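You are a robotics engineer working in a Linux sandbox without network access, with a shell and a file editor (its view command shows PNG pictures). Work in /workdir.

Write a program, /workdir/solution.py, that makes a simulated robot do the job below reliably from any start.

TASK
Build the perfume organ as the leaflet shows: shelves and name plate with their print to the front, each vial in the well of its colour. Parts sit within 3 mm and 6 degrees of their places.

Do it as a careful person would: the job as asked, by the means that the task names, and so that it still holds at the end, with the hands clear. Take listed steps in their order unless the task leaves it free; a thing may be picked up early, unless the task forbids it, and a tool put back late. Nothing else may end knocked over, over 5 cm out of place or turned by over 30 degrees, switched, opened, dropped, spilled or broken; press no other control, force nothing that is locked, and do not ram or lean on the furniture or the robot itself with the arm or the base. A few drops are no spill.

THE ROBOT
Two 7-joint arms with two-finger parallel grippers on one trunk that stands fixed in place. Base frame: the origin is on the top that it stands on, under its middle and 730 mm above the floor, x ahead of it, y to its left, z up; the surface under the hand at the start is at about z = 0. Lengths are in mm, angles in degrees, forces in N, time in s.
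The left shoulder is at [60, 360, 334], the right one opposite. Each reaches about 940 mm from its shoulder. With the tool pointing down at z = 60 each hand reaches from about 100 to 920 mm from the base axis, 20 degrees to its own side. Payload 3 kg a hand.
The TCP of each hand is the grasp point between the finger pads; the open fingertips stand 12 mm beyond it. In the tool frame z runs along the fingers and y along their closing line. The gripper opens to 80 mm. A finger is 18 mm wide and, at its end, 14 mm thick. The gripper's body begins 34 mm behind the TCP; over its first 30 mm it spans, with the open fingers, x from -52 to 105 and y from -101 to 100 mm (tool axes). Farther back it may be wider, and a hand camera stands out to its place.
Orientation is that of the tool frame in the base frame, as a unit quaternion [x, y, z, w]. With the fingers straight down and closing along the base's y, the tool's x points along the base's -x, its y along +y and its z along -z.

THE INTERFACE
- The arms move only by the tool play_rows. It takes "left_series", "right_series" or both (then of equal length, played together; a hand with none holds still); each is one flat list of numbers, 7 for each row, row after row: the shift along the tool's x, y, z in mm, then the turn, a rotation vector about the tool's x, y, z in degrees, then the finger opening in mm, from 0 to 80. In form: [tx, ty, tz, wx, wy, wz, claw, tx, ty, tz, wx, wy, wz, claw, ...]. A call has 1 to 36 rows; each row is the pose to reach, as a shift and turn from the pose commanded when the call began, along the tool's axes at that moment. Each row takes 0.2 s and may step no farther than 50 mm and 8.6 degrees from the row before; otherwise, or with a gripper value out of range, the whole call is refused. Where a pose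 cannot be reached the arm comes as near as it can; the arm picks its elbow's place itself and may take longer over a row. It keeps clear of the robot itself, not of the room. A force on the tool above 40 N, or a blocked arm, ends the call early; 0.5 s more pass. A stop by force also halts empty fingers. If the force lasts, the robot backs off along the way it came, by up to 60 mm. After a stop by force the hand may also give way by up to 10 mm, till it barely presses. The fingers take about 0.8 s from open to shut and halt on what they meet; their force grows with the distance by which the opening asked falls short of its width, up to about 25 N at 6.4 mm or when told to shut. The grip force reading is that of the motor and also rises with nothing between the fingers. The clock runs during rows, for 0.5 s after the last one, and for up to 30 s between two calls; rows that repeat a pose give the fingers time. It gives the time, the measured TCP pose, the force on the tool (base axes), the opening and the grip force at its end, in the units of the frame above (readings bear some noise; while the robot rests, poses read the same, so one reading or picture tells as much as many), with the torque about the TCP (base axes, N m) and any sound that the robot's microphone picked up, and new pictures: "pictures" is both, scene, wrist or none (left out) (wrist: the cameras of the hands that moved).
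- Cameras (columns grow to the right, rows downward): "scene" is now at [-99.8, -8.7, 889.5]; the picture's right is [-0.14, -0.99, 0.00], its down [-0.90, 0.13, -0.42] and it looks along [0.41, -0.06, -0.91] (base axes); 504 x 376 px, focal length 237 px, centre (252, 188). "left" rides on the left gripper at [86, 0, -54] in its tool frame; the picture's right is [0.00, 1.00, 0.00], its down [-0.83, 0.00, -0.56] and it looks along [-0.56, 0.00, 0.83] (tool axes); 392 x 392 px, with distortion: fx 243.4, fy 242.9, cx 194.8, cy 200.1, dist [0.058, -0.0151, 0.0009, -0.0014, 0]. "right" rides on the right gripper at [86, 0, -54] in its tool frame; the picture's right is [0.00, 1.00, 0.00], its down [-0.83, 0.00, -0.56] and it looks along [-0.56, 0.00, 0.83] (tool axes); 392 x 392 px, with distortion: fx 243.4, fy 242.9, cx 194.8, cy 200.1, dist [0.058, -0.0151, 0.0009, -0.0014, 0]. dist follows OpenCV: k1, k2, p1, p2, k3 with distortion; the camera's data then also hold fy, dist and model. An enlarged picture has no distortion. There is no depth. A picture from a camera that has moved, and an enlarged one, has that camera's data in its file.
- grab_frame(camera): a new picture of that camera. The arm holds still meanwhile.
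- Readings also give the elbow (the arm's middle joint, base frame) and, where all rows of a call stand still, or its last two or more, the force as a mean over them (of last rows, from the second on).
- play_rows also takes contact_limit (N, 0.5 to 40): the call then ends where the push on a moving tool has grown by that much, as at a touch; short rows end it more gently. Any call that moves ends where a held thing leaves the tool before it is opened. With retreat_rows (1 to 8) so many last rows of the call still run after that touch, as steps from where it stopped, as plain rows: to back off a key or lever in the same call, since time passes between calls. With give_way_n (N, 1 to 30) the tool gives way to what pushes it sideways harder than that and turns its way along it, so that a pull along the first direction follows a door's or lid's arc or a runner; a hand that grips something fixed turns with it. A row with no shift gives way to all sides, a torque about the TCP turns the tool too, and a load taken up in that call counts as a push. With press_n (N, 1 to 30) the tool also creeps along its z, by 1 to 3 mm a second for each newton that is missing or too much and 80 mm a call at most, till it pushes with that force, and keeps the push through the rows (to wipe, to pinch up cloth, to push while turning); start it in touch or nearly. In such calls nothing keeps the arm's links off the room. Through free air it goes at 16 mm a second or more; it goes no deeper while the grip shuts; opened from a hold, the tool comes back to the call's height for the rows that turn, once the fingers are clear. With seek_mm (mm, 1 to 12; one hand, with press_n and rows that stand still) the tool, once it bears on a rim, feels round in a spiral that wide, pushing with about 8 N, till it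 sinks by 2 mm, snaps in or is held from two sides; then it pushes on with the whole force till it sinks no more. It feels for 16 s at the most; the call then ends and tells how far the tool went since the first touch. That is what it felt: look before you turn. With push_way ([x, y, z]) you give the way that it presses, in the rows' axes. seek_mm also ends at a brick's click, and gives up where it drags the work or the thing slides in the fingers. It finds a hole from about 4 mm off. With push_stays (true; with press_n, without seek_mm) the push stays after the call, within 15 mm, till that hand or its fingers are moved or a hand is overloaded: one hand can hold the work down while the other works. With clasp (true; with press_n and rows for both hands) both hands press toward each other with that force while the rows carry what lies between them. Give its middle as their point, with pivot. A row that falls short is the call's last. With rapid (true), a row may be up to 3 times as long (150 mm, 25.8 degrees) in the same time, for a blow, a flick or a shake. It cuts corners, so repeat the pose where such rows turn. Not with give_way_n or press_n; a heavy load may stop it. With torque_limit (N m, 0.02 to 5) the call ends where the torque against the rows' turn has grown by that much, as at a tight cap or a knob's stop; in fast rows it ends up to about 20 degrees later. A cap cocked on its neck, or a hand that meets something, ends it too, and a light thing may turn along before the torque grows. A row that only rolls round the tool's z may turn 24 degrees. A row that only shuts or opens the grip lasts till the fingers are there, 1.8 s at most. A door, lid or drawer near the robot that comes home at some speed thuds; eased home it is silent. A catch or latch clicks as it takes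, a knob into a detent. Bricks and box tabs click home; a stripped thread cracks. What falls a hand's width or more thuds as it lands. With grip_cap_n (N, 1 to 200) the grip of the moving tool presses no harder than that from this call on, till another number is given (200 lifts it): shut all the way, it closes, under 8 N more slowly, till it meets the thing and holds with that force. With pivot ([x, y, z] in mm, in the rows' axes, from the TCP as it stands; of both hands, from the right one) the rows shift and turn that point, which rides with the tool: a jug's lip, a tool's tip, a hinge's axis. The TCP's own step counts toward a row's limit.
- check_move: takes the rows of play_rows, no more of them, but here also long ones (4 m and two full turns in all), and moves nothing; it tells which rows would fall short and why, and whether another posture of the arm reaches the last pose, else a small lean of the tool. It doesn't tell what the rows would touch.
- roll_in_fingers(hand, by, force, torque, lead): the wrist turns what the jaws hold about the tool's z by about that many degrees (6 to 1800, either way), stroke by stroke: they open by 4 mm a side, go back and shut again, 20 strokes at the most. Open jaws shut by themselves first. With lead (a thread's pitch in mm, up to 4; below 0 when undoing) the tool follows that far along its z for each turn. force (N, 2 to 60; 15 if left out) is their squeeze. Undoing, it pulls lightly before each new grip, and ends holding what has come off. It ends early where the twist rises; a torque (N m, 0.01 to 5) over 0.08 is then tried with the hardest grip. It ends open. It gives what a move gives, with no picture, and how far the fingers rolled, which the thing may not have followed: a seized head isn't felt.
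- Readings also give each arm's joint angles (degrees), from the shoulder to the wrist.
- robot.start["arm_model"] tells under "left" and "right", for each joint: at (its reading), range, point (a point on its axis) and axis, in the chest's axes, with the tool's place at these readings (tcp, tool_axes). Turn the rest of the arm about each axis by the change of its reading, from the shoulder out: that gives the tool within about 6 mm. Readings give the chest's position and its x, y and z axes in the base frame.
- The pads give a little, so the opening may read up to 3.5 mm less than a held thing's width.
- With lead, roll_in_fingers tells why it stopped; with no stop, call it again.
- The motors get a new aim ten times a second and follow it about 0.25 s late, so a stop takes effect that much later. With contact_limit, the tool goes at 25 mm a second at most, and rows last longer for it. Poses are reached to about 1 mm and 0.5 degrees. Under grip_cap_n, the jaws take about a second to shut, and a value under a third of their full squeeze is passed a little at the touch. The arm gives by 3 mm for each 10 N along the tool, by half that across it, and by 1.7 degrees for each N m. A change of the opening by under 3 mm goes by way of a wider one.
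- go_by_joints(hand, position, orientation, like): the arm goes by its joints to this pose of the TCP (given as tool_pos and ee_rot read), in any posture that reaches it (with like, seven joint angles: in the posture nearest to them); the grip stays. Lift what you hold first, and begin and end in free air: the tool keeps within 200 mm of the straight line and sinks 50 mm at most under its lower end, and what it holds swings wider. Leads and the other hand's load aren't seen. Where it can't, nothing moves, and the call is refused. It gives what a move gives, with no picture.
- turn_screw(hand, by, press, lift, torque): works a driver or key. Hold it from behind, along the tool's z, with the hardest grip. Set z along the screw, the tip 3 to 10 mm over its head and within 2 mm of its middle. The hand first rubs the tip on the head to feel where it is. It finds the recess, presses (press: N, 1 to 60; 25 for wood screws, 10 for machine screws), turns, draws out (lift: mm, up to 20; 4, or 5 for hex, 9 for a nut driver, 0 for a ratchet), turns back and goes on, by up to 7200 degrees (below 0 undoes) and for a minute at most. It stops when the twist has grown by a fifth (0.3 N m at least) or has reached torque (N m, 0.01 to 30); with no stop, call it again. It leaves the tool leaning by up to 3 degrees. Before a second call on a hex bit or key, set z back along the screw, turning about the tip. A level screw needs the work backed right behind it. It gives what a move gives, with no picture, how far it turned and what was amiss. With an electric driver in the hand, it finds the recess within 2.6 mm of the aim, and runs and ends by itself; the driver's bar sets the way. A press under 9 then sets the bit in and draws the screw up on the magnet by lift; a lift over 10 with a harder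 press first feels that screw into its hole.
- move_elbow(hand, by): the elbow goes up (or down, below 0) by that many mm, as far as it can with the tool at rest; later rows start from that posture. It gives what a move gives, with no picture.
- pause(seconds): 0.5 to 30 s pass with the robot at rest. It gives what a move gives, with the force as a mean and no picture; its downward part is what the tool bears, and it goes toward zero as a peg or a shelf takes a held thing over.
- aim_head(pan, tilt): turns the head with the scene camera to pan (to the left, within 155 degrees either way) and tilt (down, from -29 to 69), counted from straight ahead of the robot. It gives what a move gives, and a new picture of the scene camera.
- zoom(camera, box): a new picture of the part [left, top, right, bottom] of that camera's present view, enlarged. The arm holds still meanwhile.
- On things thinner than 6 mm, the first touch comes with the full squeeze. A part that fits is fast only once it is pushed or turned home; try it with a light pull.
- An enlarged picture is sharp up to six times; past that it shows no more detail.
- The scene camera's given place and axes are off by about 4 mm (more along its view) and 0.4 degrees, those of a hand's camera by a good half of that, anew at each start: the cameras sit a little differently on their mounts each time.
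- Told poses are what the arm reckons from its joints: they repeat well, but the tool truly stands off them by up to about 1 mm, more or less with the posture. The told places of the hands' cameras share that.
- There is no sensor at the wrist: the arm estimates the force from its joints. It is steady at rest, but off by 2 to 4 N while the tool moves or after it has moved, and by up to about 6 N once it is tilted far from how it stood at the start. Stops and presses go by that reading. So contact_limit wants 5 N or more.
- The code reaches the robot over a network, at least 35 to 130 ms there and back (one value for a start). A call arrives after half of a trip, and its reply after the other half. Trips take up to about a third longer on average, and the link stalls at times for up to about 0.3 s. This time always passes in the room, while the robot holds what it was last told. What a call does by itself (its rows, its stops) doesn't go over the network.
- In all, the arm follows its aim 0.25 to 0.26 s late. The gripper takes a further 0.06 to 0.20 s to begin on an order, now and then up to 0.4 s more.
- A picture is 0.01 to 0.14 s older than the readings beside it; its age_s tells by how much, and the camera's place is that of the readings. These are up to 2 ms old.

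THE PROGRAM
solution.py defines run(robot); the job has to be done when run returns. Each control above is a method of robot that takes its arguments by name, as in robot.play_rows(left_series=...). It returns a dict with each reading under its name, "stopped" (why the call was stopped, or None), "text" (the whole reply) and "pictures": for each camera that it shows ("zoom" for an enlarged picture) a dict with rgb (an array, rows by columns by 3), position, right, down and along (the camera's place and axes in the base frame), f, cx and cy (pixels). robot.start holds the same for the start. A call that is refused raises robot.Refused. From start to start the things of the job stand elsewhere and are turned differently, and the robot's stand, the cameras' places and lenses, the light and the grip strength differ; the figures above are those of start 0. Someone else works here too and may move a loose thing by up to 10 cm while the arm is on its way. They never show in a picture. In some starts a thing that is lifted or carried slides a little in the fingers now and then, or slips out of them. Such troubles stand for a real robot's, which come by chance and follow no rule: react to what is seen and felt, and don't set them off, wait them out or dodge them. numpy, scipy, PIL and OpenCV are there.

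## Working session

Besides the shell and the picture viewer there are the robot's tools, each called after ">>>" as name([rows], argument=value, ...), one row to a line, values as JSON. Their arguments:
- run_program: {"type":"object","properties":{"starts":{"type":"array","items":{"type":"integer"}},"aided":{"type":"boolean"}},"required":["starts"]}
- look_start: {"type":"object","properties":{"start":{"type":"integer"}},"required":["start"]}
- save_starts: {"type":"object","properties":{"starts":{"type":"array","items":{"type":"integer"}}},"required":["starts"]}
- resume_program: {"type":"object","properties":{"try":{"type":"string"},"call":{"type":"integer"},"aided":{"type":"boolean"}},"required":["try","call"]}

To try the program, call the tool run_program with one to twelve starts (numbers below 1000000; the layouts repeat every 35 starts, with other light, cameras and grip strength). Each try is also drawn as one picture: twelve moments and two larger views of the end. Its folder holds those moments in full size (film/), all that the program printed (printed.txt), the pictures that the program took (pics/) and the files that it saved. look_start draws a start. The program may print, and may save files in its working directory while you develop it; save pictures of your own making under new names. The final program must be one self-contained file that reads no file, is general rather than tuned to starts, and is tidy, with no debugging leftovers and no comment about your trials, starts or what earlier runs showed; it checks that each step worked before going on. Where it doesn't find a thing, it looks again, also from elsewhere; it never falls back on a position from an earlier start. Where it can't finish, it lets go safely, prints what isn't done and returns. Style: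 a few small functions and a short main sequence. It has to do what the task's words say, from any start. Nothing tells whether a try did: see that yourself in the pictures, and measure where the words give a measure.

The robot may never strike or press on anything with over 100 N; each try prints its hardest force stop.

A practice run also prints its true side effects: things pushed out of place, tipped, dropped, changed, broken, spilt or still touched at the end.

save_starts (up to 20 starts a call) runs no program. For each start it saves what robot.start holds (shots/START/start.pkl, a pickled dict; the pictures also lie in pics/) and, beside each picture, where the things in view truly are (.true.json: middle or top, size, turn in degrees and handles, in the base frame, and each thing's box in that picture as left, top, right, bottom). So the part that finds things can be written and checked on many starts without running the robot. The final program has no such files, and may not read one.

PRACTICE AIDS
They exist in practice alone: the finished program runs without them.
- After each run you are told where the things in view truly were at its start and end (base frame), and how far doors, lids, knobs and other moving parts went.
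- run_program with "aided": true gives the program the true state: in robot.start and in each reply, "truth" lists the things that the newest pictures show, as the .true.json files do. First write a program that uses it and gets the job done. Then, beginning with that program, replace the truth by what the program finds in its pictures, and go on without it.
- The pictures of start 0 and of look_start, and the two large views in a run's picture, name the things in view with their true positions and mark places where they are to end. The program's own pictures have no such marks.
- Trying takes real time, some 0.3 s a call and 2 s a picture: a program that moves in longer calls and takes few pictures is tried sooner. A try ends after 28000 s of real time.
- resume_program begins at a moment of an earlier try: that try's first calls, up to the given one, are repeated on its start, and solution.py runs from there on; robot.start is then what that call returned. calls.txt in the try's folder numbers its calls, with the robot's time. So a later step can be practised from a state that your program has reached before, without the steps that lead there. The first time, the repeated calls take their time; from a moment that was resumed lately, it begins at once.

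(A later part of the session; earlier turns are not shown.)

```bash
cd /workdir && ls && wc -l src/*.py && cat src/a_geometry.py src/b_kit.py
```

```text
dev
pics
runs
shots
solution.py
src
start0
  160 src/a_geometry.py
   78 src/b_kit.py
  148 src/c_fit.py
  123 src/d_search.py
  180 src/e_arm.py
  135 src/f_parts.py
  435 src/g_bench.py
 1259 total
"""Builds the perfume organ in the order of its leaflet.

Every part is a small solid model. It is found in the head camera's pictures by colour and outline, fitted
to the edges in a hand camera's pictures, carried to its place, and looked at again once it is let go.
Poses are 4 x 4 matrices; lengths are in mm and angles in degrees.
"""
import itertools
from dataclasses import dataclass, replace
from functools import cached_property, lru_cache

import cv2
import numpy as np
from scipy.ndimage import gaussian_filter1d, maximum_filter1d
from scipy.spatial.transform import Rotation


# ---------------------------------------------------------------- poses

def shift(x=0.0, y=0.0, z=0.0):
    pose = np.eye(4)
    pose[:3, 3] = x, y, z
    return pose


def turn(x=0.0, y=0.0, z=0.0):
    pose = np.eye(4)
    pose[:3, :3] = Rotation.from_rotvec([x, y, z], degrees=True).as_matrix()
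    return pose


def step(six):
    return shift(*six[:3]) @ turn(*six[3:])


def inv(pose):
    return np.linalg.inv(pose)


def between(a, b):
    """The shift and rotation vector that lead from pose a to pose b, in a's axes."""
    d = inv(a) @ b
    return np.r_[d[:3, 3], Rotation.from_matrix(d[:3, :3]).as_rotvec(degrees=True)]


def carry(pose, points):
    return points @ pose[:3, :3].T + pose[:3, 3]


def norm(v):
    return np.linalg.norm(v, axis=-1)


def unit(v):
    return v / np.maximum(norm(v), 1e-9)[..., None]


def heading(pose):
    return np.degrees(np.arctan2(pose[1, 0], pose[0, 0]))


def wrap(angle):
    return (angle + 180) % 360 - 180


def downward(yaw):
    """The tool pointing down, its camera on the side that yaw tells."""
    return turn(z=yaw) @ turn(x=180)


def straight(a, b, pitch=30.0, twist=7.0):
    """The poses on the straight way from a to b, a left out."""
    six = between(a, b)
    n = int(max(norm(six[:3]) / pitch, norm(six[3:]) / twist) + 0.999)
    return [a @ step(six * k / n) for k in range(1, n + 1)]


# ---------------------------------------------------------------- solids

def line(a, b, pitch=3.0):
    """Edge samples along a line: rows of point and direction."""
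    a, b = np.array(a, float), np.array(b, float)
    n = max(2, int(norm(b - a) / pitch))
    share = (np.arange(n)[:, None] + 0.75) / (n + 0.5)
    return np.hstack([a + share * (b - a), np.tile(unit(b - a), (n, 1))])


def loop(corners, pitch=3.0):
    return np.vstack([line(a, b, pitch) for a, b in zip(corners, np.roll(corners, -1, 0))])


def rectangle(x, y, z, half_x, half_y):
    return np.array([[x + i * half_x, y + j * half_y, z] for i, j in ((-1, -1), (1, -1), (1, 1), (-1, 1))])


def prism(corners, along, pitch=3.0):
    corners = np.array(corners, float)
    return np.vstack([loop(corners, pitch), loop(corners + along, pitch)]
                     + [line(c, c + along, pitch) for c in corners])


def circle(x, y, z, radius, n=24):
    a = np.arange(n) * 2 * np.pi / n
    c, s, o = np.cos(a), np.sin(a), np.zeros(n)
    return np.c_[x + radius * c, y + radius * s, z + o, -s, c, o]


class Shape:
    """Boxes (x0, x1, y0, y1, z0, z1) and upright rods (x, y, radius, z0, z1), with the edges that show on
    them and spots (point, normal, colour) that tell their colours."""

    def __init__(self, boxes=(), rods=(), edges=(), spots=()):
        self.boxes = np.array(boxes, float).reshape(-1, 3, 2)
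        self.rods = np.array(rods, float).reshape(-1, 5)
        self.edges = np.vstack([np.zeros((0, 6)), *edges])
        self.spots = np.vstack([np.zeros((0, 9)), *spots])
        around = [[[x - r, x + r], [y - r, y + r], [z0, z1]] for x, y, r, z0, z1 in self.rods]
        self.blocks = np.vstack([self.boxes, np.reshape(around, (-1, 3, 2))])
        self.corners = np.array([c for b in self.blocks for c in itertools.product(*b)])
        self.middle = (self.corners.min(0) + self.corners.max(0)) / 2

    @cached_property
    def wire(self):
        """Points along the edges of the solid's boxes and round its rods."""
        cages = [prism(rectangle(*b[:2].mean(1), b[2, 0], *np.ptp(b[:2], axis=1) / 2), (0, 0, np.ptp(b[2])), 6.0)
                 for b in self.boxes]
        rings = [circle(x, y, z, r, 16) for x, y, r, z0, z1 in self.rods for z in np.linspace(z0, z1, 4)]
        return np.vstack(cages + rings)[:, :3]

    def distance(self, points):
        """How far points lie outside the solid; below zero inside."""
        x, y, z = np.moveaxis(points, -1, 0)
        d = np.full(x.shape, np.inf)
        for (x0, x1), (y0, y1), (z0, z1) in self.boxes:
            d = np.minimum(d, np.max([x0 - x, x - x1, y0 - y, y - y1, z0 - z, z - z1], 0))
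        for x0, y0, r, z0, z1 in self.rods:
            d = np.minimum(d, np.max([np.hypot(x - x0, y - y0) - r, z0 - z, z - z1], 0))
        return d

    def outline(self, eye):
        """The edges, with the flanks of the rods as they show from the eye."""
        flanks = []
        for x, y, r, z0, z1 in self.rods:
            way = np.arctan2(eye[1] - y, eye[0] - x)
            half = np.arccos(min(1.0, r / np.hypot(eye[0] - x, eye[1] - y)))
            for a in (way - half, way + half):
                foot = x + r * np.cos(a), y + r * np.sin(a)
                flanks.append(line((*foot, z0 + 1), (*foot, z1 - 1), 2.0))
        return np.vstack([self.edges, *flanks])


def clearance(shape, pose, solids, enough=30.0):
    """The least gap between a solid and the other solids (shape, pose)."""
    least, box = enough, carry(pose, shape.corners)
    for other, place in solids:
        other_box = carry(place, other.corners)
        if max(*(box.min(0) - other_box.max(0)), *(other_box.min(0) - box.max(0))) < least:
            seen_from_other = inv(place) @ pose
            least = min(least, other.distance(carry(seen_from_other, shape.wire)).min(),
                        shape.distance(carry(inv(seen_from_other), other.wire)).min())
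    return least


# ---------------------------------------------------------------- the kit
# A part's frame: the origin under its middle, x to the right as seen from the front, y to the back, z up.

BASE_TOP, SLOT_FLOOR, SIDE_X, SIDE_Y, PLATE_Y, PLATE_FLOOR = 16.0, 6.0, 95.0, 16.0, -72.0, 7.0
STEP_Y, STEP_Z, PEG = (44.0, 0.0, -44.0), (82.0, 54.0, 26.0), 14.0
SHELF_TOP, WELL_X, WELL_FLOOR = 16.0, (-56.0, 0.0, 56.0), 6.0
VIAL_TOP, PLATE_TOP, TRAY_TOP = 68.0, 34.0, 12.0
LEAFLET = {"cream": ("yellow", "orange", "green"), "rose": ("pink", "purple", "white"),
           "teal": ("black", "red", "blue")}
COLOURS = {  # CIE Lab of a face that looks up, where the table is a grey of 170
    "table": (70, 0, 0), "tray": (59, 4, 15),
    "wood": (55, 6, 24), "walnut": (36, 4, 5), "slot": (14, 1, 1), "gold": (69, 2, 42), "enamel": (18, -4, 5),
    "cream": (82, -1, 11), "rose": (65, 19, 2), "teal": (39, -12, 2), "glass": (20, 9, 9),
    "yellow": (76, -2, 62), "orange": (55, 30, 47), "green": (57, -37, 30), "pink": (55, 42, -4), "white": (87, -1, 0),
    "purple": (38, 30, -36), "black": (22, 1, -1), "red": (46, 44, 25), "blue": (40, 11, -42)}
UP, FRONT, BACK = (0, 0, 1), (0, -1, 0), (0, 1, 0)


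def patch(colour, normal, xs, ys, zs):
    return np.array([[*point, *normal, *COLOURS[colour]] for point in itertools.product(xs, ys, zs)])


def belt(colour, radius, zs):
    return np.vstack([patch(colour, (x / radius, y / radius, 0), [x], [y], zs) for x, y in circle(0, 0, 0, radius, 8)[:, :2]])


def upright(x, y, z, half_x, half_z):
    return rectangle(x, z, y, half_x, half_z)[:, [0, 2, 1]]


def base_shape():
    slots = [rectangle(x, SIDE_Y, BASE_TOP, 4.5, 66.45) for x in (-SIDE_X, SIDE_X)]
    slots.append(rectangle(0, PLATE_Y, BASE_TOP, 70.45, 3.45))
    return Shape(boxes=[(-115, 115, -92, 92, 0, BASE_TOP)],
                 edges=[prism(rectangle(0, 0, 0, 114.9, 91.9), (0, 0, BASE_TOP), 5.0), *map(loop, slots)],
                 spots=[patch("walnut", UP, (0, -108, -55, 55, 108), (0, -85, 85), [BASE_TOP]),
                        patch("slot", UP, (-SIDE_X, SIDE_X), (-40, 16, 72), [BASE_TOP]),
                        patch("slot", UP, (-60, -20, 20, 60), [PLATE_Y], [BASE_TOP])])


def side_shape():
    steps = list(zip(STEP_Y, STEP_Z))
    profile = [(-4, -66, 0), (-4, 66, 0)] + [(-4, y + d, z) for y, z in steps for d in (22, -22)]
    return Shape(boxes=[(-4, 4, y - 22, 66, 0, z) for y, z in steps],
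                 rods=[(0, y, 3.5, z, z + PEG - 2.5) for y, z in steps], edges=[prism(profile, (8, 0, 0), 2.5)],
                 spots=[patch("wood", UP, [0], (y - 14, y + 14), [z]) for y, z in steps]
                 + [patch("wood", (x / 4, 0, 0), [x], [y], (15, z - 5)) for y, z in steps for x in (-4, 4)])


def shelf_shape(colour):
    rims = [circle(x, 0, SHELF_TOP, 14.3) for x in WELL_X] + [circle(x, 0, SHELF_TOP, 4.25, 12) for x in (-95, 95)]
    prints = [loop(upright(x, -21, 7.85, 22.1, 5.1), 4.0) for x in WELL_X]
    wells = list(zip(WELL_X, LEAFLET[colour]))
    return Shape(boxes=[(-108, 108, -21, 21, 0.5, SHELF_TOP)],
                 edges=[prism(rectangle(0, 0, 0.5, 108, 21), (0, 0, SHELF_TOP - 0.5), 4.0), *rims, *prints],
                 spots=[patch(colour, UP, (28, -28, -80, 80, -103, 103), (-14, 14), [SHELF_TOP]),
                        patch(colour, BACK, WELL_X, [21], [8])]
                 + [patch(hue, FRONT, [x], [-21], [8]) for x, hue in wells]
                 + [patch(hue, UP, [x], [0], [SHELF_TOP - 5]) for x, hue in wells])


def vial_shape(colour):
    rings = ((1.2, 13.35), (9, 13.7), (43, 13.7), (52.2, 10.55), (67, 10.55), (VIAL_TOP, 9.5))
    return Shape(rods=[(0, 0, 13.7, 1, 44), (0, 0, 10.55, 52.2, 67)], edges=[circle(0, 0, z, r, 32) for z, r in rings],
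                 spots=[patch(colour, UP, (-4.5, 4.5), (-4.5, 4.5), [VIAL_TOP]), belt(colour, 10.55, [60]),
                        belt(colour, 13.7, [36]), belt("glass", 13.0, [46.5])])


def plate_shape():
    ends = [line((x, -2, PLATE_TOP), (x, 2, PLATE_TOP), 0.6) for x in (-69.8, 69.8)]
    xs = (0, -64, -43, -21, 21, 43, 64)
    return Shape(boxes=[(-70, 70, -3, 3, 0, PLATE_TOP)],
                 edges=[prism(rectangle(0, 0, 0, 69.8, 2.85), (0, 0, PLATE_TOP), 2.0), *ends,
                        loop(upright(0, -3, 22, 68.3, 10.7))],
                 spots=[patch("gold", UP, xs, [0], [PLATE_TOP]), patch("gold", BACK, xs, [3], [22]),
                        patch("enamel", FRONT, xs, [-3], (15, 28.5))])
```

```bash
cd /workdir && cat src/g_bench.py
```

```text
# ---------------------------------------------------------------- getting about

LIFT, HOVER = 30, 70
DETOURS = np.r_[[[[0, 0], [0, 0]], [[90, 0], [0, 0]]], np.random.default_rng(0).uniform(-1, 1, (20, 2, 2)) * [[130], [60]]]
TABLE = Shape(boxes=[(-100, 740, -500, 480, -50, 0)]), np.eye(4)
FIXTURES = [(Shape(boxes=[(735, 800, -900, 900, 0, 900)]), np.eye(4)),  # the wall
            (Shape(boxes=[(0, 200, -260, 260, -100, 260)]), shift(x=535) @ turn(y=33)),  # the leaflet
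            (Shape(boxes=[(-150, 72, -30, 30, 80, 125)], rods=[(-10, 0, 55, 0, 400)]
                   + [(60, y, 95, 0, 420) for y in (-360, 360)]), np.eye(4))]  # the robot's mast and shoulders


class Room:
    """Where the parts are, and the arms' ways between them. One arm works while the other waits aside."""

    def __init__(self, robot):
        self.parts = make_kit()
        self.base = self.parts[0]
        self.arms = [Arm(robot, name) for name in ("left", "right")]
        self.busy = None

    @property
    def holder(self):
        return next((arm for arm in self.arms if arm.load), None)

    def solids(self, *but):
        return [p.solid for p in self.parts if p.pose is not None and p not in but]

    def is_clear(self, arm, poses, load, fixtures, gap=12):
        """Whether the hand and its load stay that far off everything else at all these poses."""
        others = self.solids(load and load.part) + fixtures + [TABLE]
        moving = [(hand_shape(arm.opening), np.eye(4))] + ([(load.part.shape, load.hold)] if load else [])
        return all(clearance(shape, tool @ hold, others, gap) >= gap for tool in poses for shape, hold in moving)

    def way_to(self, arm, goal, load=None, lead=(), tail=(), detours=DETOURS[:1]):
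        """The lowest clear way up, over and down to the goal, between a lead and a tail; None if there is none.
        A detour tells how far it slants on the way up and on the way down."""
        start = [arm.aim, *lead][-1]
        for detour in detours:
            refusals = 0
            for height in min(start[2, 3], goal[2, 3]) + np.arange(0, 251, 25):
                a, b = (shift(*slant, max(0, height - p[2, 3])) @ p for p, slant in zip((start, goal), detour))
                up, down = straight(start, a), straight(b, goal)
                for laps in (0, -1, 1) if refusals < 3 and self.is_clear(arm, [a], load, []) else ():
                    cruise = arm.chain.arc(a, b, laps)
                    way = [*lead, *up, *cruise, *down, goal, *tail]
                    if arm.chain.ease_along(way, arm.joints) < 2 - 2 * detour[1].any():
                        continue
                    slants = (straight(start, a, 8) + straight(b, goal, 8)) if detour.any() else []
                    if not (self.is_clear(arm, cruise, load, FIXTURES) and self.is_clear(arm, slants, load, FIXTURES, 2)):
                        break
                    if arm.reaches(way):
                        return way
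                    refusals += 1
        return None

    def travel(self, arm, goal):
        way = self.way_to(arm, goal, arm.load, detours=DETOURS)
        if not way:
            raise Trouble(f"the {arm.name} arm finds no way")
        arm.follow(way)

    def call_up(self, arm):
        if self.busy and arm is not self.busy:
            self.travel(self.busy, self.busy.rest)
        self.busy = arm

    def rate(self, part, pose, options=None):
        """Those options (arm, grip) that suit the part at that pose, and how well."""
        others, rated, gaps = self.solids(part) + FIXTURES + [TABLE], {}, {}
        for arm, grip in itertools.product(self.arms, part.grips) if options is None else options:
            tool = grip.upon(pose)
            if grip not in gaps:
                gaps[grip] = clearance(hand_shape(grip.opening), tool, others, 8)
            crowding = max([280, 230] - norm((carry(tool, np.array([WRIST, LENS])) - arm.shoulder * [1, -1, 1])[:, :2]))
            if gaps[grip] > 1.5 and crowding < 85 and (ease := arm.chain.ease_at(tool)) > 4:
                strain = max(crowding, 0) / 6 + max(norm((carry(tool, WRIST) - arm.shoulder)[:2]) - 720, 0) / 12
                rated[arm, grip] = min(ease, 16) + gaps[grip] - grip.cost - strain + 3 * (arm is self.busy)
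        return rated

    def choose(self, part, here, target):
        """The best of the options rated here that also takes the part to the target, or None. Those that fail
        are marked down."""
        there = self.rate(part, target, here)
        for arm, grip in sorted(there, key=lambda option: -min(here[option], there[option]))[:4]:
            self.call_up(arm)
            lead, tool = [], grip.upon(part.pose)
            if not arm.load:
                arm.opening = grip.opening
                lead = self.way_to(arm, tool @ shift(z=-45), tail=[tool, shift(z=LIFT) @ tool])
            if lead is not None and self.way_to(arm, shift(z=HOVER) @ target @ grip.pose, Load(part, grip), lead,
                                                [target @ grip.pose], DETOURS[:2]):
                return arm, grip
            here[arm, grip] -= 15 if lead is not None else 100
        return None


# ---------------------------------------------------------------- looking

TILES = [rectangle(x, y, 0, 160, 250) for x in (180, 480) for y in (-250, 250)]


class Lookout(Room):
    def __init__(self, robot):
        super().__init__(robot)
        self.head = Camera(robot, "scene", robot.aim_head(pan=0, tilt=63)["pictures"]["scene"])
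        self.plan = None

    def move_organ(self, after):
        """Takes note that the base is at that pose, with all that is built on it."""
        for part in self.parts[1:]:
            if part.done:
                part.pose = level(after) @ inv(self.base.pose) @ part.pose
        self.base.pose = level(after)

    def look_down(self):
        self.call_up(None)
        self.plan = Plan([self.head.enlarge(self.head.whole.pose, tile, 0) for tile in TILES])
        return self.plan

    def plans(self):
        """The table as the head sees it and then, if the hands are empty, as each of them does from its side."""
        yield self.look_down()
        for arm in () if self.holder else self.arms:
            self.call_up(arm)
            self.travel(arm, shift(430, arm.shoulder[1], 330) @ downward(90 * np.sign(arm.shoulder[1])))
            yield Plan([arm.look(tile) for tile in TILES])

    def survey(self):
        """Looks for the organ and the loose parts. What does not show is left where it was last seen."""
        loose = [] if self.holder else [part for part in self.parts if not part.done]
        missing, found = {part: part.pose for part in sorted(loose, key=lambda p: -len(p.rests_on) - len(p.shape.rods))}, False
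        for plan in self.plans():
            found = found or self.find_organ(plan)
            for part in list(missing):
                doubt = spread((3, 3, 1.5), (part.roll, part.roll / 3 + 1, 2))
                pose = plan.locate(part.shape, part.rests, doubt, self.solids(*missing) + FIXTURES, missing[part])
                if pose is not None:
                    part.pose = pose
                    del missing[part]
            if found and not missing:
                break
        if self.base.pose is None:
            raise Trouble("the base is not to be seen")

    def find_organ(self, plan):
        """Finds the base with what is built on it; of these parts, the topmost are in doubt unless they show."""
        built = [part for part in self.parts if part.done]
        pose = plan.locate(joined(built), self.base.rests, spread((3, 3, 1), (0.3, 0.3, 1.5)), FIXTURES, self.base.pose)
        if pose is None:
            return False
        self.move_organ(pose)
        for part in () if self.holder else built[1:]:
            if not any(part in other.rests_on for other in built):
                part.done = plan.judge(part.shape, part.pose, spread(3, 1), self.solids(part))[0] > 0
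        return True

    def face_labels(self):
        """The vials come packed with their labels facing the same way as the sides."""
        for part in self.parts:
            if "vial" in part.name and part.pose is not None and self.parts[1].pose is not None:
                part.pose = part.pose @ turn(z=heading(self.parts[1].pose) - heading(part.pose))

    def refit(self, part, views, doubt, arm, guess=None):
        solids = self.solids(part) + [(hand_shape(arm.gap), arm.pose)]
        return fit(part.shape, part.pose if guess is None else guess, views, doubt, solids)

    def inspect(self, arm, part, tool, guesses):
        """The pose of the part, which is near one of the guesses, as seen from two places above the tool's pose."""
        self.call_up(arm)
        views = []
        for x, y in ((0, -35), (0, 35), (0, 0), (-35, 0), (35, 0)):
            if len(views) < 2 and (way := self.way_to(arm, shift(z=85) @ tool @ shift(x, y))):
                arm.follow(way)
                views.append(arm.look(part.corners))
        fits = [self.refit(part, views, spread(5, (part.roll / 2 + 1, 2, 3)), arm, guess) for guess in guesses]
        pose, share = max(fits, key=lambda f: f[1])
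        if share < 0.45:
            part.pose = part.pose if part is self.base else None
            raise Trouble(f"the {part.name} is not where it was")
        twins = [pose @ turn(z=180)] if part.two_faced else []
        return max([pose, *twins], key=lambda p: hue_match(part.shape, p, views, self.solids(part)))

    def sight(self, arm, part, view, doubt):
        pose, share = self.refit(part, [view], doubt, arm)
        if share < 0.45:
            raise Trouble(f"the {part.name} is not where it was")
        return pose

    def sight_seat(self, arm, doubt):
        """Looks at what the load is to rest on."""
        unders = arm.load.part.rests_on
        anchor = unders[0] if len(unders) == 1 else self.base
        view = arm.look(anchor.corners)
        anchor.pose = level(anchor.pose)
        pose = self.sight(arm, anchor, view, spread((doubt, doubt, 1), (0.25, 0.25, doubt / 3)))
        self.move_organ(level(pose) @ inv(anchor.pose) @ self.base.pose)
        for under in unders:
            if under is not anchor:
                under.pose, _ = self.refit(under, [view], spread(0.7, (0.3, 0.3, 0.4)), arm)

    def sight_load(self, arm):
        """Looks how the load lies in the hand. That it has slid along the fingers, or even turned between them,
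        is believed only where it fits clearly better."""
        part, grip, axes = arm.load.part, arm.load.grip, np.kron(np.eye(2), arm.load.hold[:3, :3])
        view = arm.look(part.corners)
        doubts = spread(0.4, 0.3), spread((0.5, 0.3, 5), (0.3, 0.7, 0.3)), spread((4, 0.3, 5), (0.3, 5, 0.3))
        fits = [self.refit(part, [view], axes.T @ doubt @ axes, arm, arm.pose @ arm.load.hold) for doubt in doubts]
        part.pose, share = fits[np.argmax(np.subtract([share for _, share in fits], (0, 0.03, 0.2)))]
        if share > 0.45:
            arm.load.grip = replace(grip, pose=inv(part.pose) @ arm.pose)
        return share > 0.45


# ---------------------------------------------------------------- building

class Bench(Lookout):
    def get_ready(self):
        for arm in self.arms:
            self.travel(arm, arm.rest)
            arm.calibrate()
        self.survey()
        self.face_labels()

    def free_slide(self, wanted):
        """The greater part of that shift that the base can make over bare table."""
        rim = carry(self.base.pose, loop(rectangle(0, 0, 0, 118, 95), 8.0)[:, :3])
        for share in np.linspace(20 / norm(wanted), 1, 30):
            points = rim + share * wanted
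            if not self.plan.bare(points[self.base.shape.distance(carry(inv(self.base.pose), points)) > 12]):
                break
        return share * wanted

    def make_room(self):
        """Pushes the base to where the hands have room on all its sides."""
        base, pose = self.base, self.base.pose
        wanted = 350 - 35 * pose[1, 0] - pose[0, 3]
        if abs(wanted) < 60 or self.holder:
            return
        slide = max((self.free_slide(wanted * np.array([1, slope, 0])) for slope in (0, -0.15, 0.15)), key=lambda s: abs(s[0]))
        behind = {grip: aside for grip in base.grips for at in [(pose @ grip.pose - pose)[:3, 3]]
                  if at @ slide < 0 and (aside := abs(np.cross(at, unit(slide))[2])) < 75}
        rated = self.rate(base, pose, itertools.product(self.arms, behind))
        for stroke, widest in ((slide, 45), (min(45, norm(slide)) * unit(slide), 75)) if norm(slide) > 30 else ():
            options = {(arm, grip): rating - behind[grip] / 5 for (arm, grip), rating in rated.items() if behind[grip] < widest}
            if choice := self.choose(base, options, shift(*stroke) @ pose):
                self.push(*choice, stroke)
                self.survey()
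                return self.make_room() if norm((base.pose - pose)[:3, 3]) > 20 else None

    def push(self, arm, grip, slide):
        self.move_organ(self.inspect(arm, self.base, self.base.pose @ grip.pose, [self.base.pose]))
        self.travel(arm, self.base.pose @ grip.pose @ shift(z=-45))
        if not arm.glide(self.base.pose @ grip.pose, 3, contact_limit=7):
            arm.glide(shift(*slide) @ arm.aim, 5, contact_limit=25)
            arm.glide(shift(*-8 * unit(slide)) @ arm.aim, 4)

    def bare_spots(self, part):
        """Poses in which the part can stand on the bare table or a bare tray, those in the middle first."""
        half = np.ptp(part.shape.corners, axis=0)[:2] / 2 + 10
        ground = np.array([[x, y, 0] for x in np.arange(-half[0], half[0], 3) for y in np.arange(-half[1], half[1], 3)])
        for x, y in sorted(itertools.product(range(150, 520, 40), range(-400, 401, 50)), key=lambda p: np.hypot(p[0] - 350, p[1])):
            for pose in (shift(x, y, z) @ turn(z=yaw) for z in (0, TRAY_TOP) for yaw in range(0, 360, 45)):
                if self.plan.bare(carry(pose, ground), pose[2, 3]) and clearance(part.shape, pose, self.solids(part) + FIXTURES) > 20:
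                    yield pose

    def halts(self, part, here):
        """Bare spots to which an option rated here can take the part and from which another takes it home."""
        home, rated = self.rate(part, part.goal), []
        first, second = (sorted(options, key=options.get)[-6:] for options in (here, home))
        for spot in self.bare_spots(part) if first and second else ():
            if sum(worth > 9 for worth, _ in rated) < 12 and (onward := self.rate(part, spot, second)) and (there := self.rate(part, spot, first)):
                rated.append((min(max(min(onward[o], home[o]) for o in onward), max(there.values()) + 10), spot))
        return [spot for _, spot in sorted(rated, key=lambda r: -round(r[0] / 2))[:12]]

    def route(self, part):
        """An arm and a grip for the part, and the spot where it changes grips if that one cannot bring it home."""
        holder, failed = self.holder, [arm for arm, _ in part.attempts]
        here = {(holder, holder.load.grip): 0} if holder else self.rate(part, part.pose)
        here = {o: rating - 8 * part.attempts.count(o) for o, rating in here.items() if failed.count(o[0]) < 2} or here
        if not (holder and holder.load.tries > 1) and (choice := self.choose(part, here, part.goal)):
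            return *choice, None
        self.look_down()
        for spot in self.halts(part, here):
            if choice := self.choose(part, here, spot):
                return *choice, spot
        raise Trouble(f"no hand can bring the {part.name} to its place")

    def pick(self, arm, part, grip):
        self.travel(arm, grip.upon(part.pose) @ shift(z=-45))
        part.pose = self.sight(arm, part, arm.look(part.corners), spread((1, 1, 0.3), 0.3))
        tool = grip.upon(part.pose)
        if why := arm.glide(tool @ shift(z=-14), 10) or arm.glide(tool, 2.5, contact_limit=7):
            raise Trouble(why)
        arm.grip(0.0)
        if abs(arm.gap - grip.width) > 3.8:
            arm.grip(grip.opening)
            raise Trouble(f"the fingers missed the {part.name}")
        part.attempts = ()
        arm.load = Load(part, replace(grip, pose=inv(grip.stance(part.pose)) @ arm.pose, righting=0))
        arm.follow(straight(arm.aim, shift(z=LIFT) @ arm.aim, 5) + [shift(z=LIFT) @ arm.aim])
        if not arm.holds:
            raise Trouble(f"the {part.name} has slipped")

    def fetch(self, part):
        """Gets the part into a hand, after a close look. Returns that arm and the spot where it changes grips."""
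        for _ in range(3):
            arm, grip, spot = self.route(part)
            if arm.load:
                return arm, spot
            part.attempts += ((arm, grip),)
            guess = part.pose
            part.pose = self.inspect(arm, part, grip.upon(guess), [guess])
            here = self.rate(part, part.pose, [(arm, grip)])
            if norm(between(guess, part.pose)) < 25 and self.choose(part, here, part.goal if spot is None else spot):
                self.pick(arm, part, grip)
                return arm, spot
        raise Trouble(f"the {part.name} cannot be got into a good grip")

    def release(self, arm):
        load, arm.load = arm.load, None
        arm.grip(load.grip.opening)
        arm.glide(arm.aim @ shift(z=-30), 6)

    def set_down(self, arm, spot):
        self.travel(arm, shift(z=HOVER) @ spot @ arm.load.grip.pose)
        self.sight_load(arm)
        arm.follow(straight(arm.aim, shift(z=20) @ spot @ arm.load.grip.pose, 10, 3))
        arm.glide(shift(z=-6) @ spot @ arm.load.grip.pose, 2, contact_limit=5)
        self.release(arm)

    def sink(self, arm, tool, above):
        """Lowers the hand to the tool's pose; where its load meets a rim, it tries a little to the side."""
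        for k in range(10):
            aside = shift(*0.5 * np.sqrt(k) * np.array([np.cos(2.4 * k), np.sin(2.4 * k)]))
            arm.glide(shift(z=above) @ aside @ tool, 3)
            arm.glide(shift(z=-1) @ aside @ tool, 1.0, contact_limit=5)
            if not arm.holds:
                raise Trouble(f"the {arm.load.part.name} has slipped")
            if (arm.pose - tool)[2, 3] < 1.5:
                return aside
        raise Trouble(f"the {arm.load.part.name} does not go in")

    def line_up(self, arm):
        """Brings the load to just above its place, looking at both on the way."""
        load, part = arm.load, arm.load.part
        self.travel(arm, shift(z=HOVER) @ part.goal @ load.grip.pose)
        for doubt in (4, 1):
            self.sight_seat(arm, doubt)
            if not self.sight_load(arm) or not self.rate(part, part.goal, [(arm, load.grip)]):
                raise Trouble(f"the {part.name} lies badly in the hand")
            if doubt > 1:
                arm.follow(straight(arm.aim, shift(z=part.depth + 14) @ part.goal @ load.grip.pose, 15, 3))

    def put(self, arm):
        arm.load.tries += 1
        self.line_up(arm)
        part, grip = arm.load.part, arm.load.grip
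        if grip.corner is None:
            aside = self.sink(arm, shift(z=part.depth - 5) @ part.goal @ grip.pose, 8)
            arm.glide(shift(z=-1.5) @ aside @ part.goal @ grip.pose, 1.2, contact_limit=5)
        else:
            def corner_at(x, z, tilt):
                return shift(z=z) @ part.goal @ grip.corner @ shift(x) @ turn(y=tilt) @ inv(grip.corner) @ grip.pose
            aside = self.sink(arm, corner_at(-2.5, part.depth - 4, 3), 7)
            arm.glide(aside @ corner_at(0.8, part.depth - 4, 3), 1.5)
            arm.glide(aside @ corner_at(0.8, part.depth - 4, 0), 1.5)
            arm.glide(aside @ corner_at(0.3, -1.5, 0), 1.0, contact_limit=5)
        part.placed_with = arm, grip
        self.release(arm)

    def bring(self, part):
        """Takes the part to its place, by way of a bare spot if need be."""
        for _ in range(3):
            arm, spot = self.fetch(part)
            if spot is None:
                return self.put(arm)
            self.set_down(arm, spot)
        raise Trouble(f"the {part.name} cannot be got into a good grip")

    def install(self, part):
        """Sees to it that the part sits in its place. Tells whether it had to be moved."""
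        if part.pose is None:
            raise Trouble(f"the {part.name} is not to be seen")
        if moved := bool(self.holder or not (part.placed_with and part.seated)):
            self.bring(part)
        arm, grip = part.placed_with
        part.pose = self.inspect(arm, part, part.goal @ grip.pose, [part.seat, shift(z=part.depth) @ part.goal])
        part.done = part.seated
        if not part.done:
            raise Trouble(f"the {part.name} does not sit right")
        return moved

    def take_stock(self):
        """Feels whether the load is still in the hand, and looks where everything is."""
        if arm := self.holder:
            arm.grip(0.0)
            if arm.gap < 2:
                arm.load.part.pose, arm.load = None, None
        self.survey()

    def build(self):
        """Looks over the table and installs what is missing. Tells whether there was nothing left to move."""
        self.take_stock() if self.plan else self.get_ready()
        self.make_room()
        return not any([self.install(part) for part in self.parts if not part.done])

    def clear_away(self):
        """Sets down what a hand still holds, and takes the hands out of the way."""
        if arm := self.holder:
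            part, here = arm.load.part, {(arm, arm.load.grip): 0}
            spot = next((spot for spot in self.bare_spots(part) if self.choose(part, here, spot)), None)
            if spot is not None:
                self.set_down(arm, spot)
        self.call_up(None)


def attempt(robot, work):
    """What the work returns; None, with a word on why, if it went wrong."""
    try:
        return work()
    except (Trouble, robot.Refused) as why:
        print(why)
        return None


def run(robot):
    bench, progress = Bench(robot), []
    while not attempt(robot, bench.build):
        progress.append(sum(part.done for part in bench.parts))
        if progress.count(progress[-1]) > 5 or len(progress) > 30:
            break
    attempt(robot, bench.clear_away)
    print("not done:", [part.name for part in bench.parts if not part.done])
```

```bash
cd /workdir && cat src/e_arm.py src/f_parts.py
```

```text
# ---------------------------------------------------------------- the arms

WRIST, LENS = np.array([[0, 0, -220], [86, 0, -54]])  # in the tool's frame


class Trouble(Exception):
    """A step did not go as planned."""


@lru_cache(maxsize=None)
def hand_shape(gap):
    """The hand in the tool's frame, with its fingers, body, motor, camera and wrist."""
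    g = gap / 2
    finger = [(-9, 9, g, g + 14.5, -6, 12), (-10, 10, g + 5, g + 20, -14, -6), (-10.5, 10.5, g + 5, g + 26, -34, -14)]
    other = [(x0, x1, -y1, -y0, z0, z1) for x0, x1, y0, y1, z0, z1 in finger]
    return Shape(boxes=finger + other + [(-19, 19, -95, 95, -45, -34), (-22, 22, -101, 101, -110, -45),
                                         (-52, -22, -17, 17, -82, -45), (72, 108, -22, 22, -84, -48),
                                         (22, 80, -12, 12, -105, -65)], rods=[(0, 0, 46, -300, -95)])


def pad_shape(gap):
    """Those edges of the two finger pads that show sharply in the hand's camera."""
    edges = [((8.9, 1, 9.3), (8.9, 8.5, 9.3)), ((8.9, 9.5, 8.3), (8.9, 9.5, -5.8)), ((8.9, 8.5, -5.8), (8.9, 0, -5.8)),
             ((8.9, 0, -5.8), (-8.9, 0, -5.8)), ((-8.9, 0, -5.8), (-8.9, 7.5, -5.8))]
    return Shape(boxes=[(-8.8, 8.8, y, y + 9, -5.7, 9) for y in (-gap / 2 - 9, gap / 2)],
                 edges=[line(*(np.array(e) + [0, gap / 2, 0]) * [1, s, 1], 0.6) for e in edges for s in (-1, 1)])


class Chain:
    """The joints of an arm, to tell beforehand how freely it reaches a pose."""

    def __init__(self, start, name):
        model = start["arm_model"][name]
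        self.at = np.radians(model["at"])
        self.low, self.high = np.radians(model["range"]).T
        self.points, self.axes = np.add(model["point"], start["chest position"]), unit(np.array(model["axis"]))
        self.tool = shift(*np.add(model["tcp"], start["chest position"]))
        self.tool[:3, :3] = np.transpose(model["tool_axes"])

    def forward(self, joints):
        """The tool's pose and how it moves with each joint."""
        links = [np.eye(4)]
        for point, spin in zip(self.points, Rotation.from_rotvec(self.axes * (joints - self.at)[:, None]).as_matrix()):
            link = shift(*(point - spin @ point))
            link[:3, :3] = spin
            links.append(links[-1] @ link)
        pose, links = links[-1] @ self.tool, np.array(links[:-1])
        points, axes = (np.einsum("kij,kj->ki", links[:, :3, :3], v) for v in (self.points, self.axes))
        return pose, np.vstack([np.cross(axes, pose[:3, 3] - points - links[:, :3, 3]).T / 300, axes.T])

    def solve(self, goal, joints, rounds):
        """The joints for the goal, and how far (degrees) they stay from their limits; below zero if out of reach."""
        for k in range(rounds):
            pose, slopes = self.forward(joints)
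            miss = np.r_[(goal - pose)[:3, 3] / 300, Rotation.from_matrix(goal[:3, :3] @ pose[:3, :3].T).as_rotvec()]
            back = slopes.T @ np.linalg.inv(slopes @ slopes.T + 1e-4 * np.eye(6))
            urge = 0.02 / np.maximum(self.high - joints, 0.05) ** 2 - 0.02 / np.maximum(joints - self.low, 0.05) ** 2
            urge = np.clip(urge + joints * [0, 0, 0.1, 0, 0.2, 0, 0], -0.2, 0.2) * (k < rounds - 3)
            change = back @ miss - urge + back @ slopes @ urge
            joints = np.clip(joints + change / max(1, 2 * np.abs(change).max()), self.low, self.high)
        margin = np.degrees(np.minimum(joints - self.low, self.high - joints).min())
        return joints, margin if norm(miss) < 0.005 else -300 * norm(miss)

    def ease_at(self, goal):
        """The joints' margin at the goal and on the way up from it."""
        x, y, _ = goal[:3, 3] - self.points[0]
        seeds = [np.r_[np.arctan2(y, x) * self.axes[0, 2], np.radians([10, 0, 130, 0, 40, roll])] for roll in (-150, 60)]
        joints, ease = max((self.solve(goal, seed, 24) for seed in seeds), key=lambda found: found[1])
        return min(ease, self.solve(shift(z=85) @ goal, joints, 12)[1]) if ease > 0 else ease

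    def ease_along(self, poses, joints):
        least = np.inf
        for pose in poses:
            joints, margin = self.solve(pose, joints, 6)
            if (least := min(least, margin)) < 0:
                break
        return least

    def arc(self, a, b, laps):
        """Poses from a to b, the wrist going round the shoulder and the tool turning so many laps more than it has to."""
        (ra, wa), (rb, wb) = ((np.hypot(x, y), np.arctan2(y, x)) for x, y, _ in (carry(p, WRIST) - self.points[0] for p in (a, b)))
        yaw = wrap(heading(b) - heading(a)) + 360 * laps
        lean = between(a, turn(z=-yaw) @ b)[3:]
        n = int(max(norm([ra - rb, max(ra, rb) * (wa - wb), (a - b)[2, 3]]) / 38, (abs(yaw) + norm(lean)) / 7.5)) + 1
        poses = []
        for t in np.arange(1, n + 1) / n:
            r, w, ahead, _, z = np.r_[ra, wa, a[:3, 3]] * (1 - t) + np.r_[rb, wb, b[:3, 3]] * t
            pose = turn(z=yaw * t) @ a @ turn(*lean * t)
            x, y, _ = self.points[0] + [r * np.cos(w), r * np.sin(w), 0] - pose[:3, :3] @ WRIST
            pose[:3, 3] = min(x, max(ahead, 450)), y, z
            poses += straight([a, *poses][-1], pose, 48, 8.3)
        return poses or [b]


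class Arm:
    def __init__(self, robot, name):
        self.robot, self.name, self.chain = robot, name, Chain(robot.start, name)
        self.opening, self.load = 80.0, None
        self.read(robot.start)
        self.aim = self.pose
        self.camera = Camera(robot, name, robot.start["pictures"][name])
        self.mount = inv(self.pose) @ self.camera.whole.pose
        self.shoulder = self.chain.points[0]

    @property
    def rest(self):
        """Where the hand is out of the head camera's way; with a load it stays over the table."""
        outward = np.sign(self.shoulder[1])
        if not self.load:
            return shift(220, 800 * outward, 420) @ downward(180 + 60 * outward)
        x, y, _ = self.aim[:3, 3] - self.shoulder
        pose = turn(z=-np.degrees(np.arctan2(y, x))) @ self.aim
        pose[:3, 3] = 470 - pose[0, :3] @ WRIST / 2, 380 * outward, 230
        return pose

    @property
    def holds(self):
        return bool(self.load) and abs(self.gap - self.load.grip.width) < 3.8

    def read(self, reply):
        self.pose = shift(*reply[self.name + "_tool_pos"])
        self.pose[:3, :3] = Rotation.from_quat(reply[self.name + "_ee_rot"]).as_matrix()
        self.gap, self.force = reply[self.name + "_finger_gap"], np.array(reply[self.name + "_ft_force"])
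        self.joints = np.radians(reply[self.name + "_joint angles"])
        if self.load:
            self.load.part.pose = self.pose @ self.load.hold

    def rows(self, poses):
        series, last = [], np.zeros(3)
        for pose in poses:
            six = between(self.aim, pose)
            last = min((six[3:] + 360 * k * unit(six[3:]) for k in (-1, 0, 1)), key=lambda spin: norm(spin - last))
            series += [*six[:3], *last, self.opening]
        return {self.name + "_series": [float(v) for v in series]}

    def play(self, poses, opening=None, **options):
        """Runs through the poses; returns why it stopped early, if it did."""
        self.opening = self.opening if opening is None else opening
        while poses:
            n = len(list(itertools.takewhile(lambda p: norm(between(self.aim, p)[3:]) < 160, poses[:36])))
            reply = self.robot.play_rows(**self.rows(poses[:n]), **options)
            self.read(reply)
            miss = between(poses[n - 1], self.pose)
            if reply["stopped"] or norm(miss) > 25:
                self.aim = self.pose
                return reply["stopped"] or f"the {self.name} arm falls short"
            self.aim, poses = poses[n - 1] @ step(miss * (0.5 if norm(miss) < 1.5 else 1.0)), poses[n:]
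        return None

    def follow(self, poses, **options):
        if why := self.play(poses, **options):
            raise Trouble(why)

    def glide(self, goal, pitch=30.0, **options):
        return self.play(straight(self.aim, goal, pitch, pitch / 4.3) + [goal], **options)

    def grip(self, opening):
        self.play([self.aim] * 2, opening)

    def reaches(self, poses):
        poses = poses[:-1][::len(poses) // 30 + 1] + poses[-1:]
        return "every row is in reach" in self.robot.check_move(**self.rows(poses))["text"]

    def look(self, points):
        view = self.camera.enlarge(self.pose @ self.mount, points)
        self.pose = view.pose @ inv(self.mount @ self.camera.correction)
        return view

    def calibrate(self):
        """Finds how the camera truly sits on the hand, from where the finger pads show."""
        self.grip(70.0)
        pads = pad_shape(self.gap)
        views = [self.look(carry(self.pose, corners * 1.1)) for corners in np.split(pads.corners, 2)]
        for view in views:
            view.pose = self.pose @ self.mount
        seen, share = fit(pads, self.pose, views, spread(2.5, 0.03))
        if share > 0.4:
            self.camera.correction = inv(seen @ self.mount) @ self.pose @ self.mount


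# ---------------------------------------------------------------- the parts, their places and how to hold them

@dataclass(eq=False)
class Grip:
    pose: np.ndarray  # of the tool, in the part's frame
    width: float
    opening: float
    cost: float = 0.0
    corner: np.ndarray = None  # of the part, that enters a slot first; x points out of the part
    righting: float = 0.0  # the share of a part's tilt that the closing fingers take away

    def stance(self, pose):
        """The part's pose once the fingers have closed on it."""
        roll = np.degrees(np.arctan2(pose[2, 1], pose[2, 2]))
        return pose @ shift(z=SHELF_TOP / 2) @ turn(x=-roll * self.righting) @ shift(z=-SHELF_TOP / 2)

    def upon(self, pose):
        return self.stance(pose) @ self.pose


@dataclass(eq=False)
class Part:
    name: str
    shape: Shape
    place: np.ndarray  # in the base's frame
    grips: list = ()
    rests_on: tuple = ()
    depth: float = 0.0  # how far it sinks into or onto what it rests on before it is let go
    entry: tuple = (0, 0, 0, 0, 0, 0)  # where it is let go, seen from its place
    rests: tuple = (shift(z=8),)  # how it may lie about
    roll: float = 1.5  # how far it may then be tipped about its x
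    two_faced: bool = False  # whether its colours alone tell its front from its back
    pose: np.ndarray = None
    done: bool = False
    attempts: tuple = ()  # the arms and grips that have failed to get it
    placed_with: tuple = None  # the arm and the grip

    @property
    def solid(self):
        return self.shape, self.pose

    @property
    def corners(self):
        return carry(self.pose, self.shape.corners)

    @property
    def seat(self):
        """Its place, as the things that it rests on stand now."""
        seats = [under.pose @ inv(under.place) @ self.place for under in self.rests_on]
        if len(seats) == 1:
            return seats[0]
        a, b = (carry(seat, np.array([x, 0, 0])) for seat, x in zip(seats, (-SIDE_X, SIDE_X)))
        return shift(*(a + b) / 2) @ turn(z=np.degrees(np.arctan2(*(b - a)[1::-1])))

    @property
    def goal(self):
        return self.seat @ step(self.entry)

    @property
    def seated(self):
        miss = between(*(pose @ shift(*self.shape.middle) for pose in (self.seat, self.pose)))
        return norm(miss[:3]) < 3 and norm(miss[3:6 if len(self.shape.boxes) else 5]) < 6


@dataclass(eq=False)
class Load:
    part: Part
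    grip: Grip
    tries: int = 0

    @property
    def hold(self):
        """The part's pose in the tool's frame."""
        return inv(self.grip.pose)


def base_grips():
    """The open fingertips just short of one of its edges, to push it."""
    return [Grip(turn(z=edge) @ shift(half + 16, aside, 18) @ turn(y=-lean) @ downward(yaw), 80, 80, lean / 15)
            for edge, half in ((0, 115), (90, 92), (180, 115), (270, 92))
            for aside in (0, -30, 30, -60, 60) for lean in (0, 23) for yaw in (0, 180)]


def side_grips():
    return [Grip(shift(0, 33, STEP_Z[0] - 7) @ downward(yaw) @ turn(y=lean), 8, 24, cost + abs(lean) / 8,
                 shift(y=66) @ turn(z=90))
            for yaw, cost in ((90, 0), (-90, 2)) for lean in (0, -20, 20)]


def shelf_grips():
    """With a finger in each of two wells, or else across the shelf."""
    return [Grip(shift(x, 0, SHELF_TOP + 3) @ downward(yaw), 27.4, 41.5, cost)
            for x in (-28, 28) for yaw, cost in ((-90, 0), (90, 2))] \
        + [Grip(shift(x, 0, SHELF_TOP + 2) @ downward(yaw) @ turn(y=lean), 42, 54, 10 + abs(lean) / 8 + abs(x) / 15, righting=0.6)
           for x in (0, -45, 45, -85, 85) for yaw in (0, 180) for lean in (0, -20, 20, -40, 40)]


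def vial_grips():
    return [Grip(shift(z=VIAL_TOP - 5) @ downward(yaw) @ turn(y=lean), 21, 34, abs(lean) / 5 + abs(aside) ** 0.5)
            for lean in (0, 25) for aside in (0, -20, 20, -55, 55, 90) for yaw in (aside - 90, aside + 90)]


def plate_grips():
    """By one end, with the hand leaning out past the vials."""
    return [Grip(end @ shift(-4, 0, PLATE_TOP + 2) @ downward(180) @ turn(y=34), 6, 16, 0, end)
            for end in (turn(z=yaw) @ shift(x=70) for yaw in (0, 180))]


def make_kit():
    """The parts in the leaflet's order. The name plate is let go half in and tipped forward, and slides home."""
    base = Part("base", base_shape(), np.eye(4), base_grips(), rests=(np.eye(4),), done=True)
    sides = [Part(f"{name} side", side_shape(), shift(x, SIDE_Y, SLOT_FLOOR), side_grips(), (base,), 10, rests=(shift(z=4),))
             for name, x in (("left", -SIDE_X), ("right", SIDE_X))]
    shelves = [Part(f"{colour} shelf", shelf_shape(colour), shift(0, SIDE_Y + y, SLOT_FLOOR + z), shelf_grips(), sides, PEG,
                    roll=10, two_faced=True)
               for colour, y, z in zip(LEAFLET, STEP_Y, STEP_Z)]
    vials = [Part(f"{colour} vial", vial_shape(colour), shelf.place @ shift(x, 0, WELL_FLOOR), vial_grips(), (shelf,), 10)
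             for shelf, colours in zip(shelves, LEAFLET.values()) for colour, x in zip(colours, WELL_X)]
    plate = Part("name plate", plate_shape(), shift(0, PLATE_Y, PLATE_FLOOR), plate_grips(), (base,), 4,
                 entry=(0, 0.2, 5, 12, 0, 0), rests=(shift(z=4),))
    return [base, *sides, *shelves, *vials, plate]


def joined(parts):
    """One solid of parts that sit at their places."""
    shapes = [(part.shape, part.place[:3, 3]) for part in parts]
    return Shape(np.vstack([s.boxes + at[:, None] for s, at in shapes]),
                 np.vstack([s.rods + [x, y, 0, z, z] for s, (x, y, z) in shapes]),
                 [s.edges + np.pad(at, (0, 3)) for s, at in shapes], [s.spots + np.pad(at, (0, 6)) for s, at in shapes])


def level(pose):
    return shift(*pose[:3, 3]) @ turn(z=heading(pose))
```

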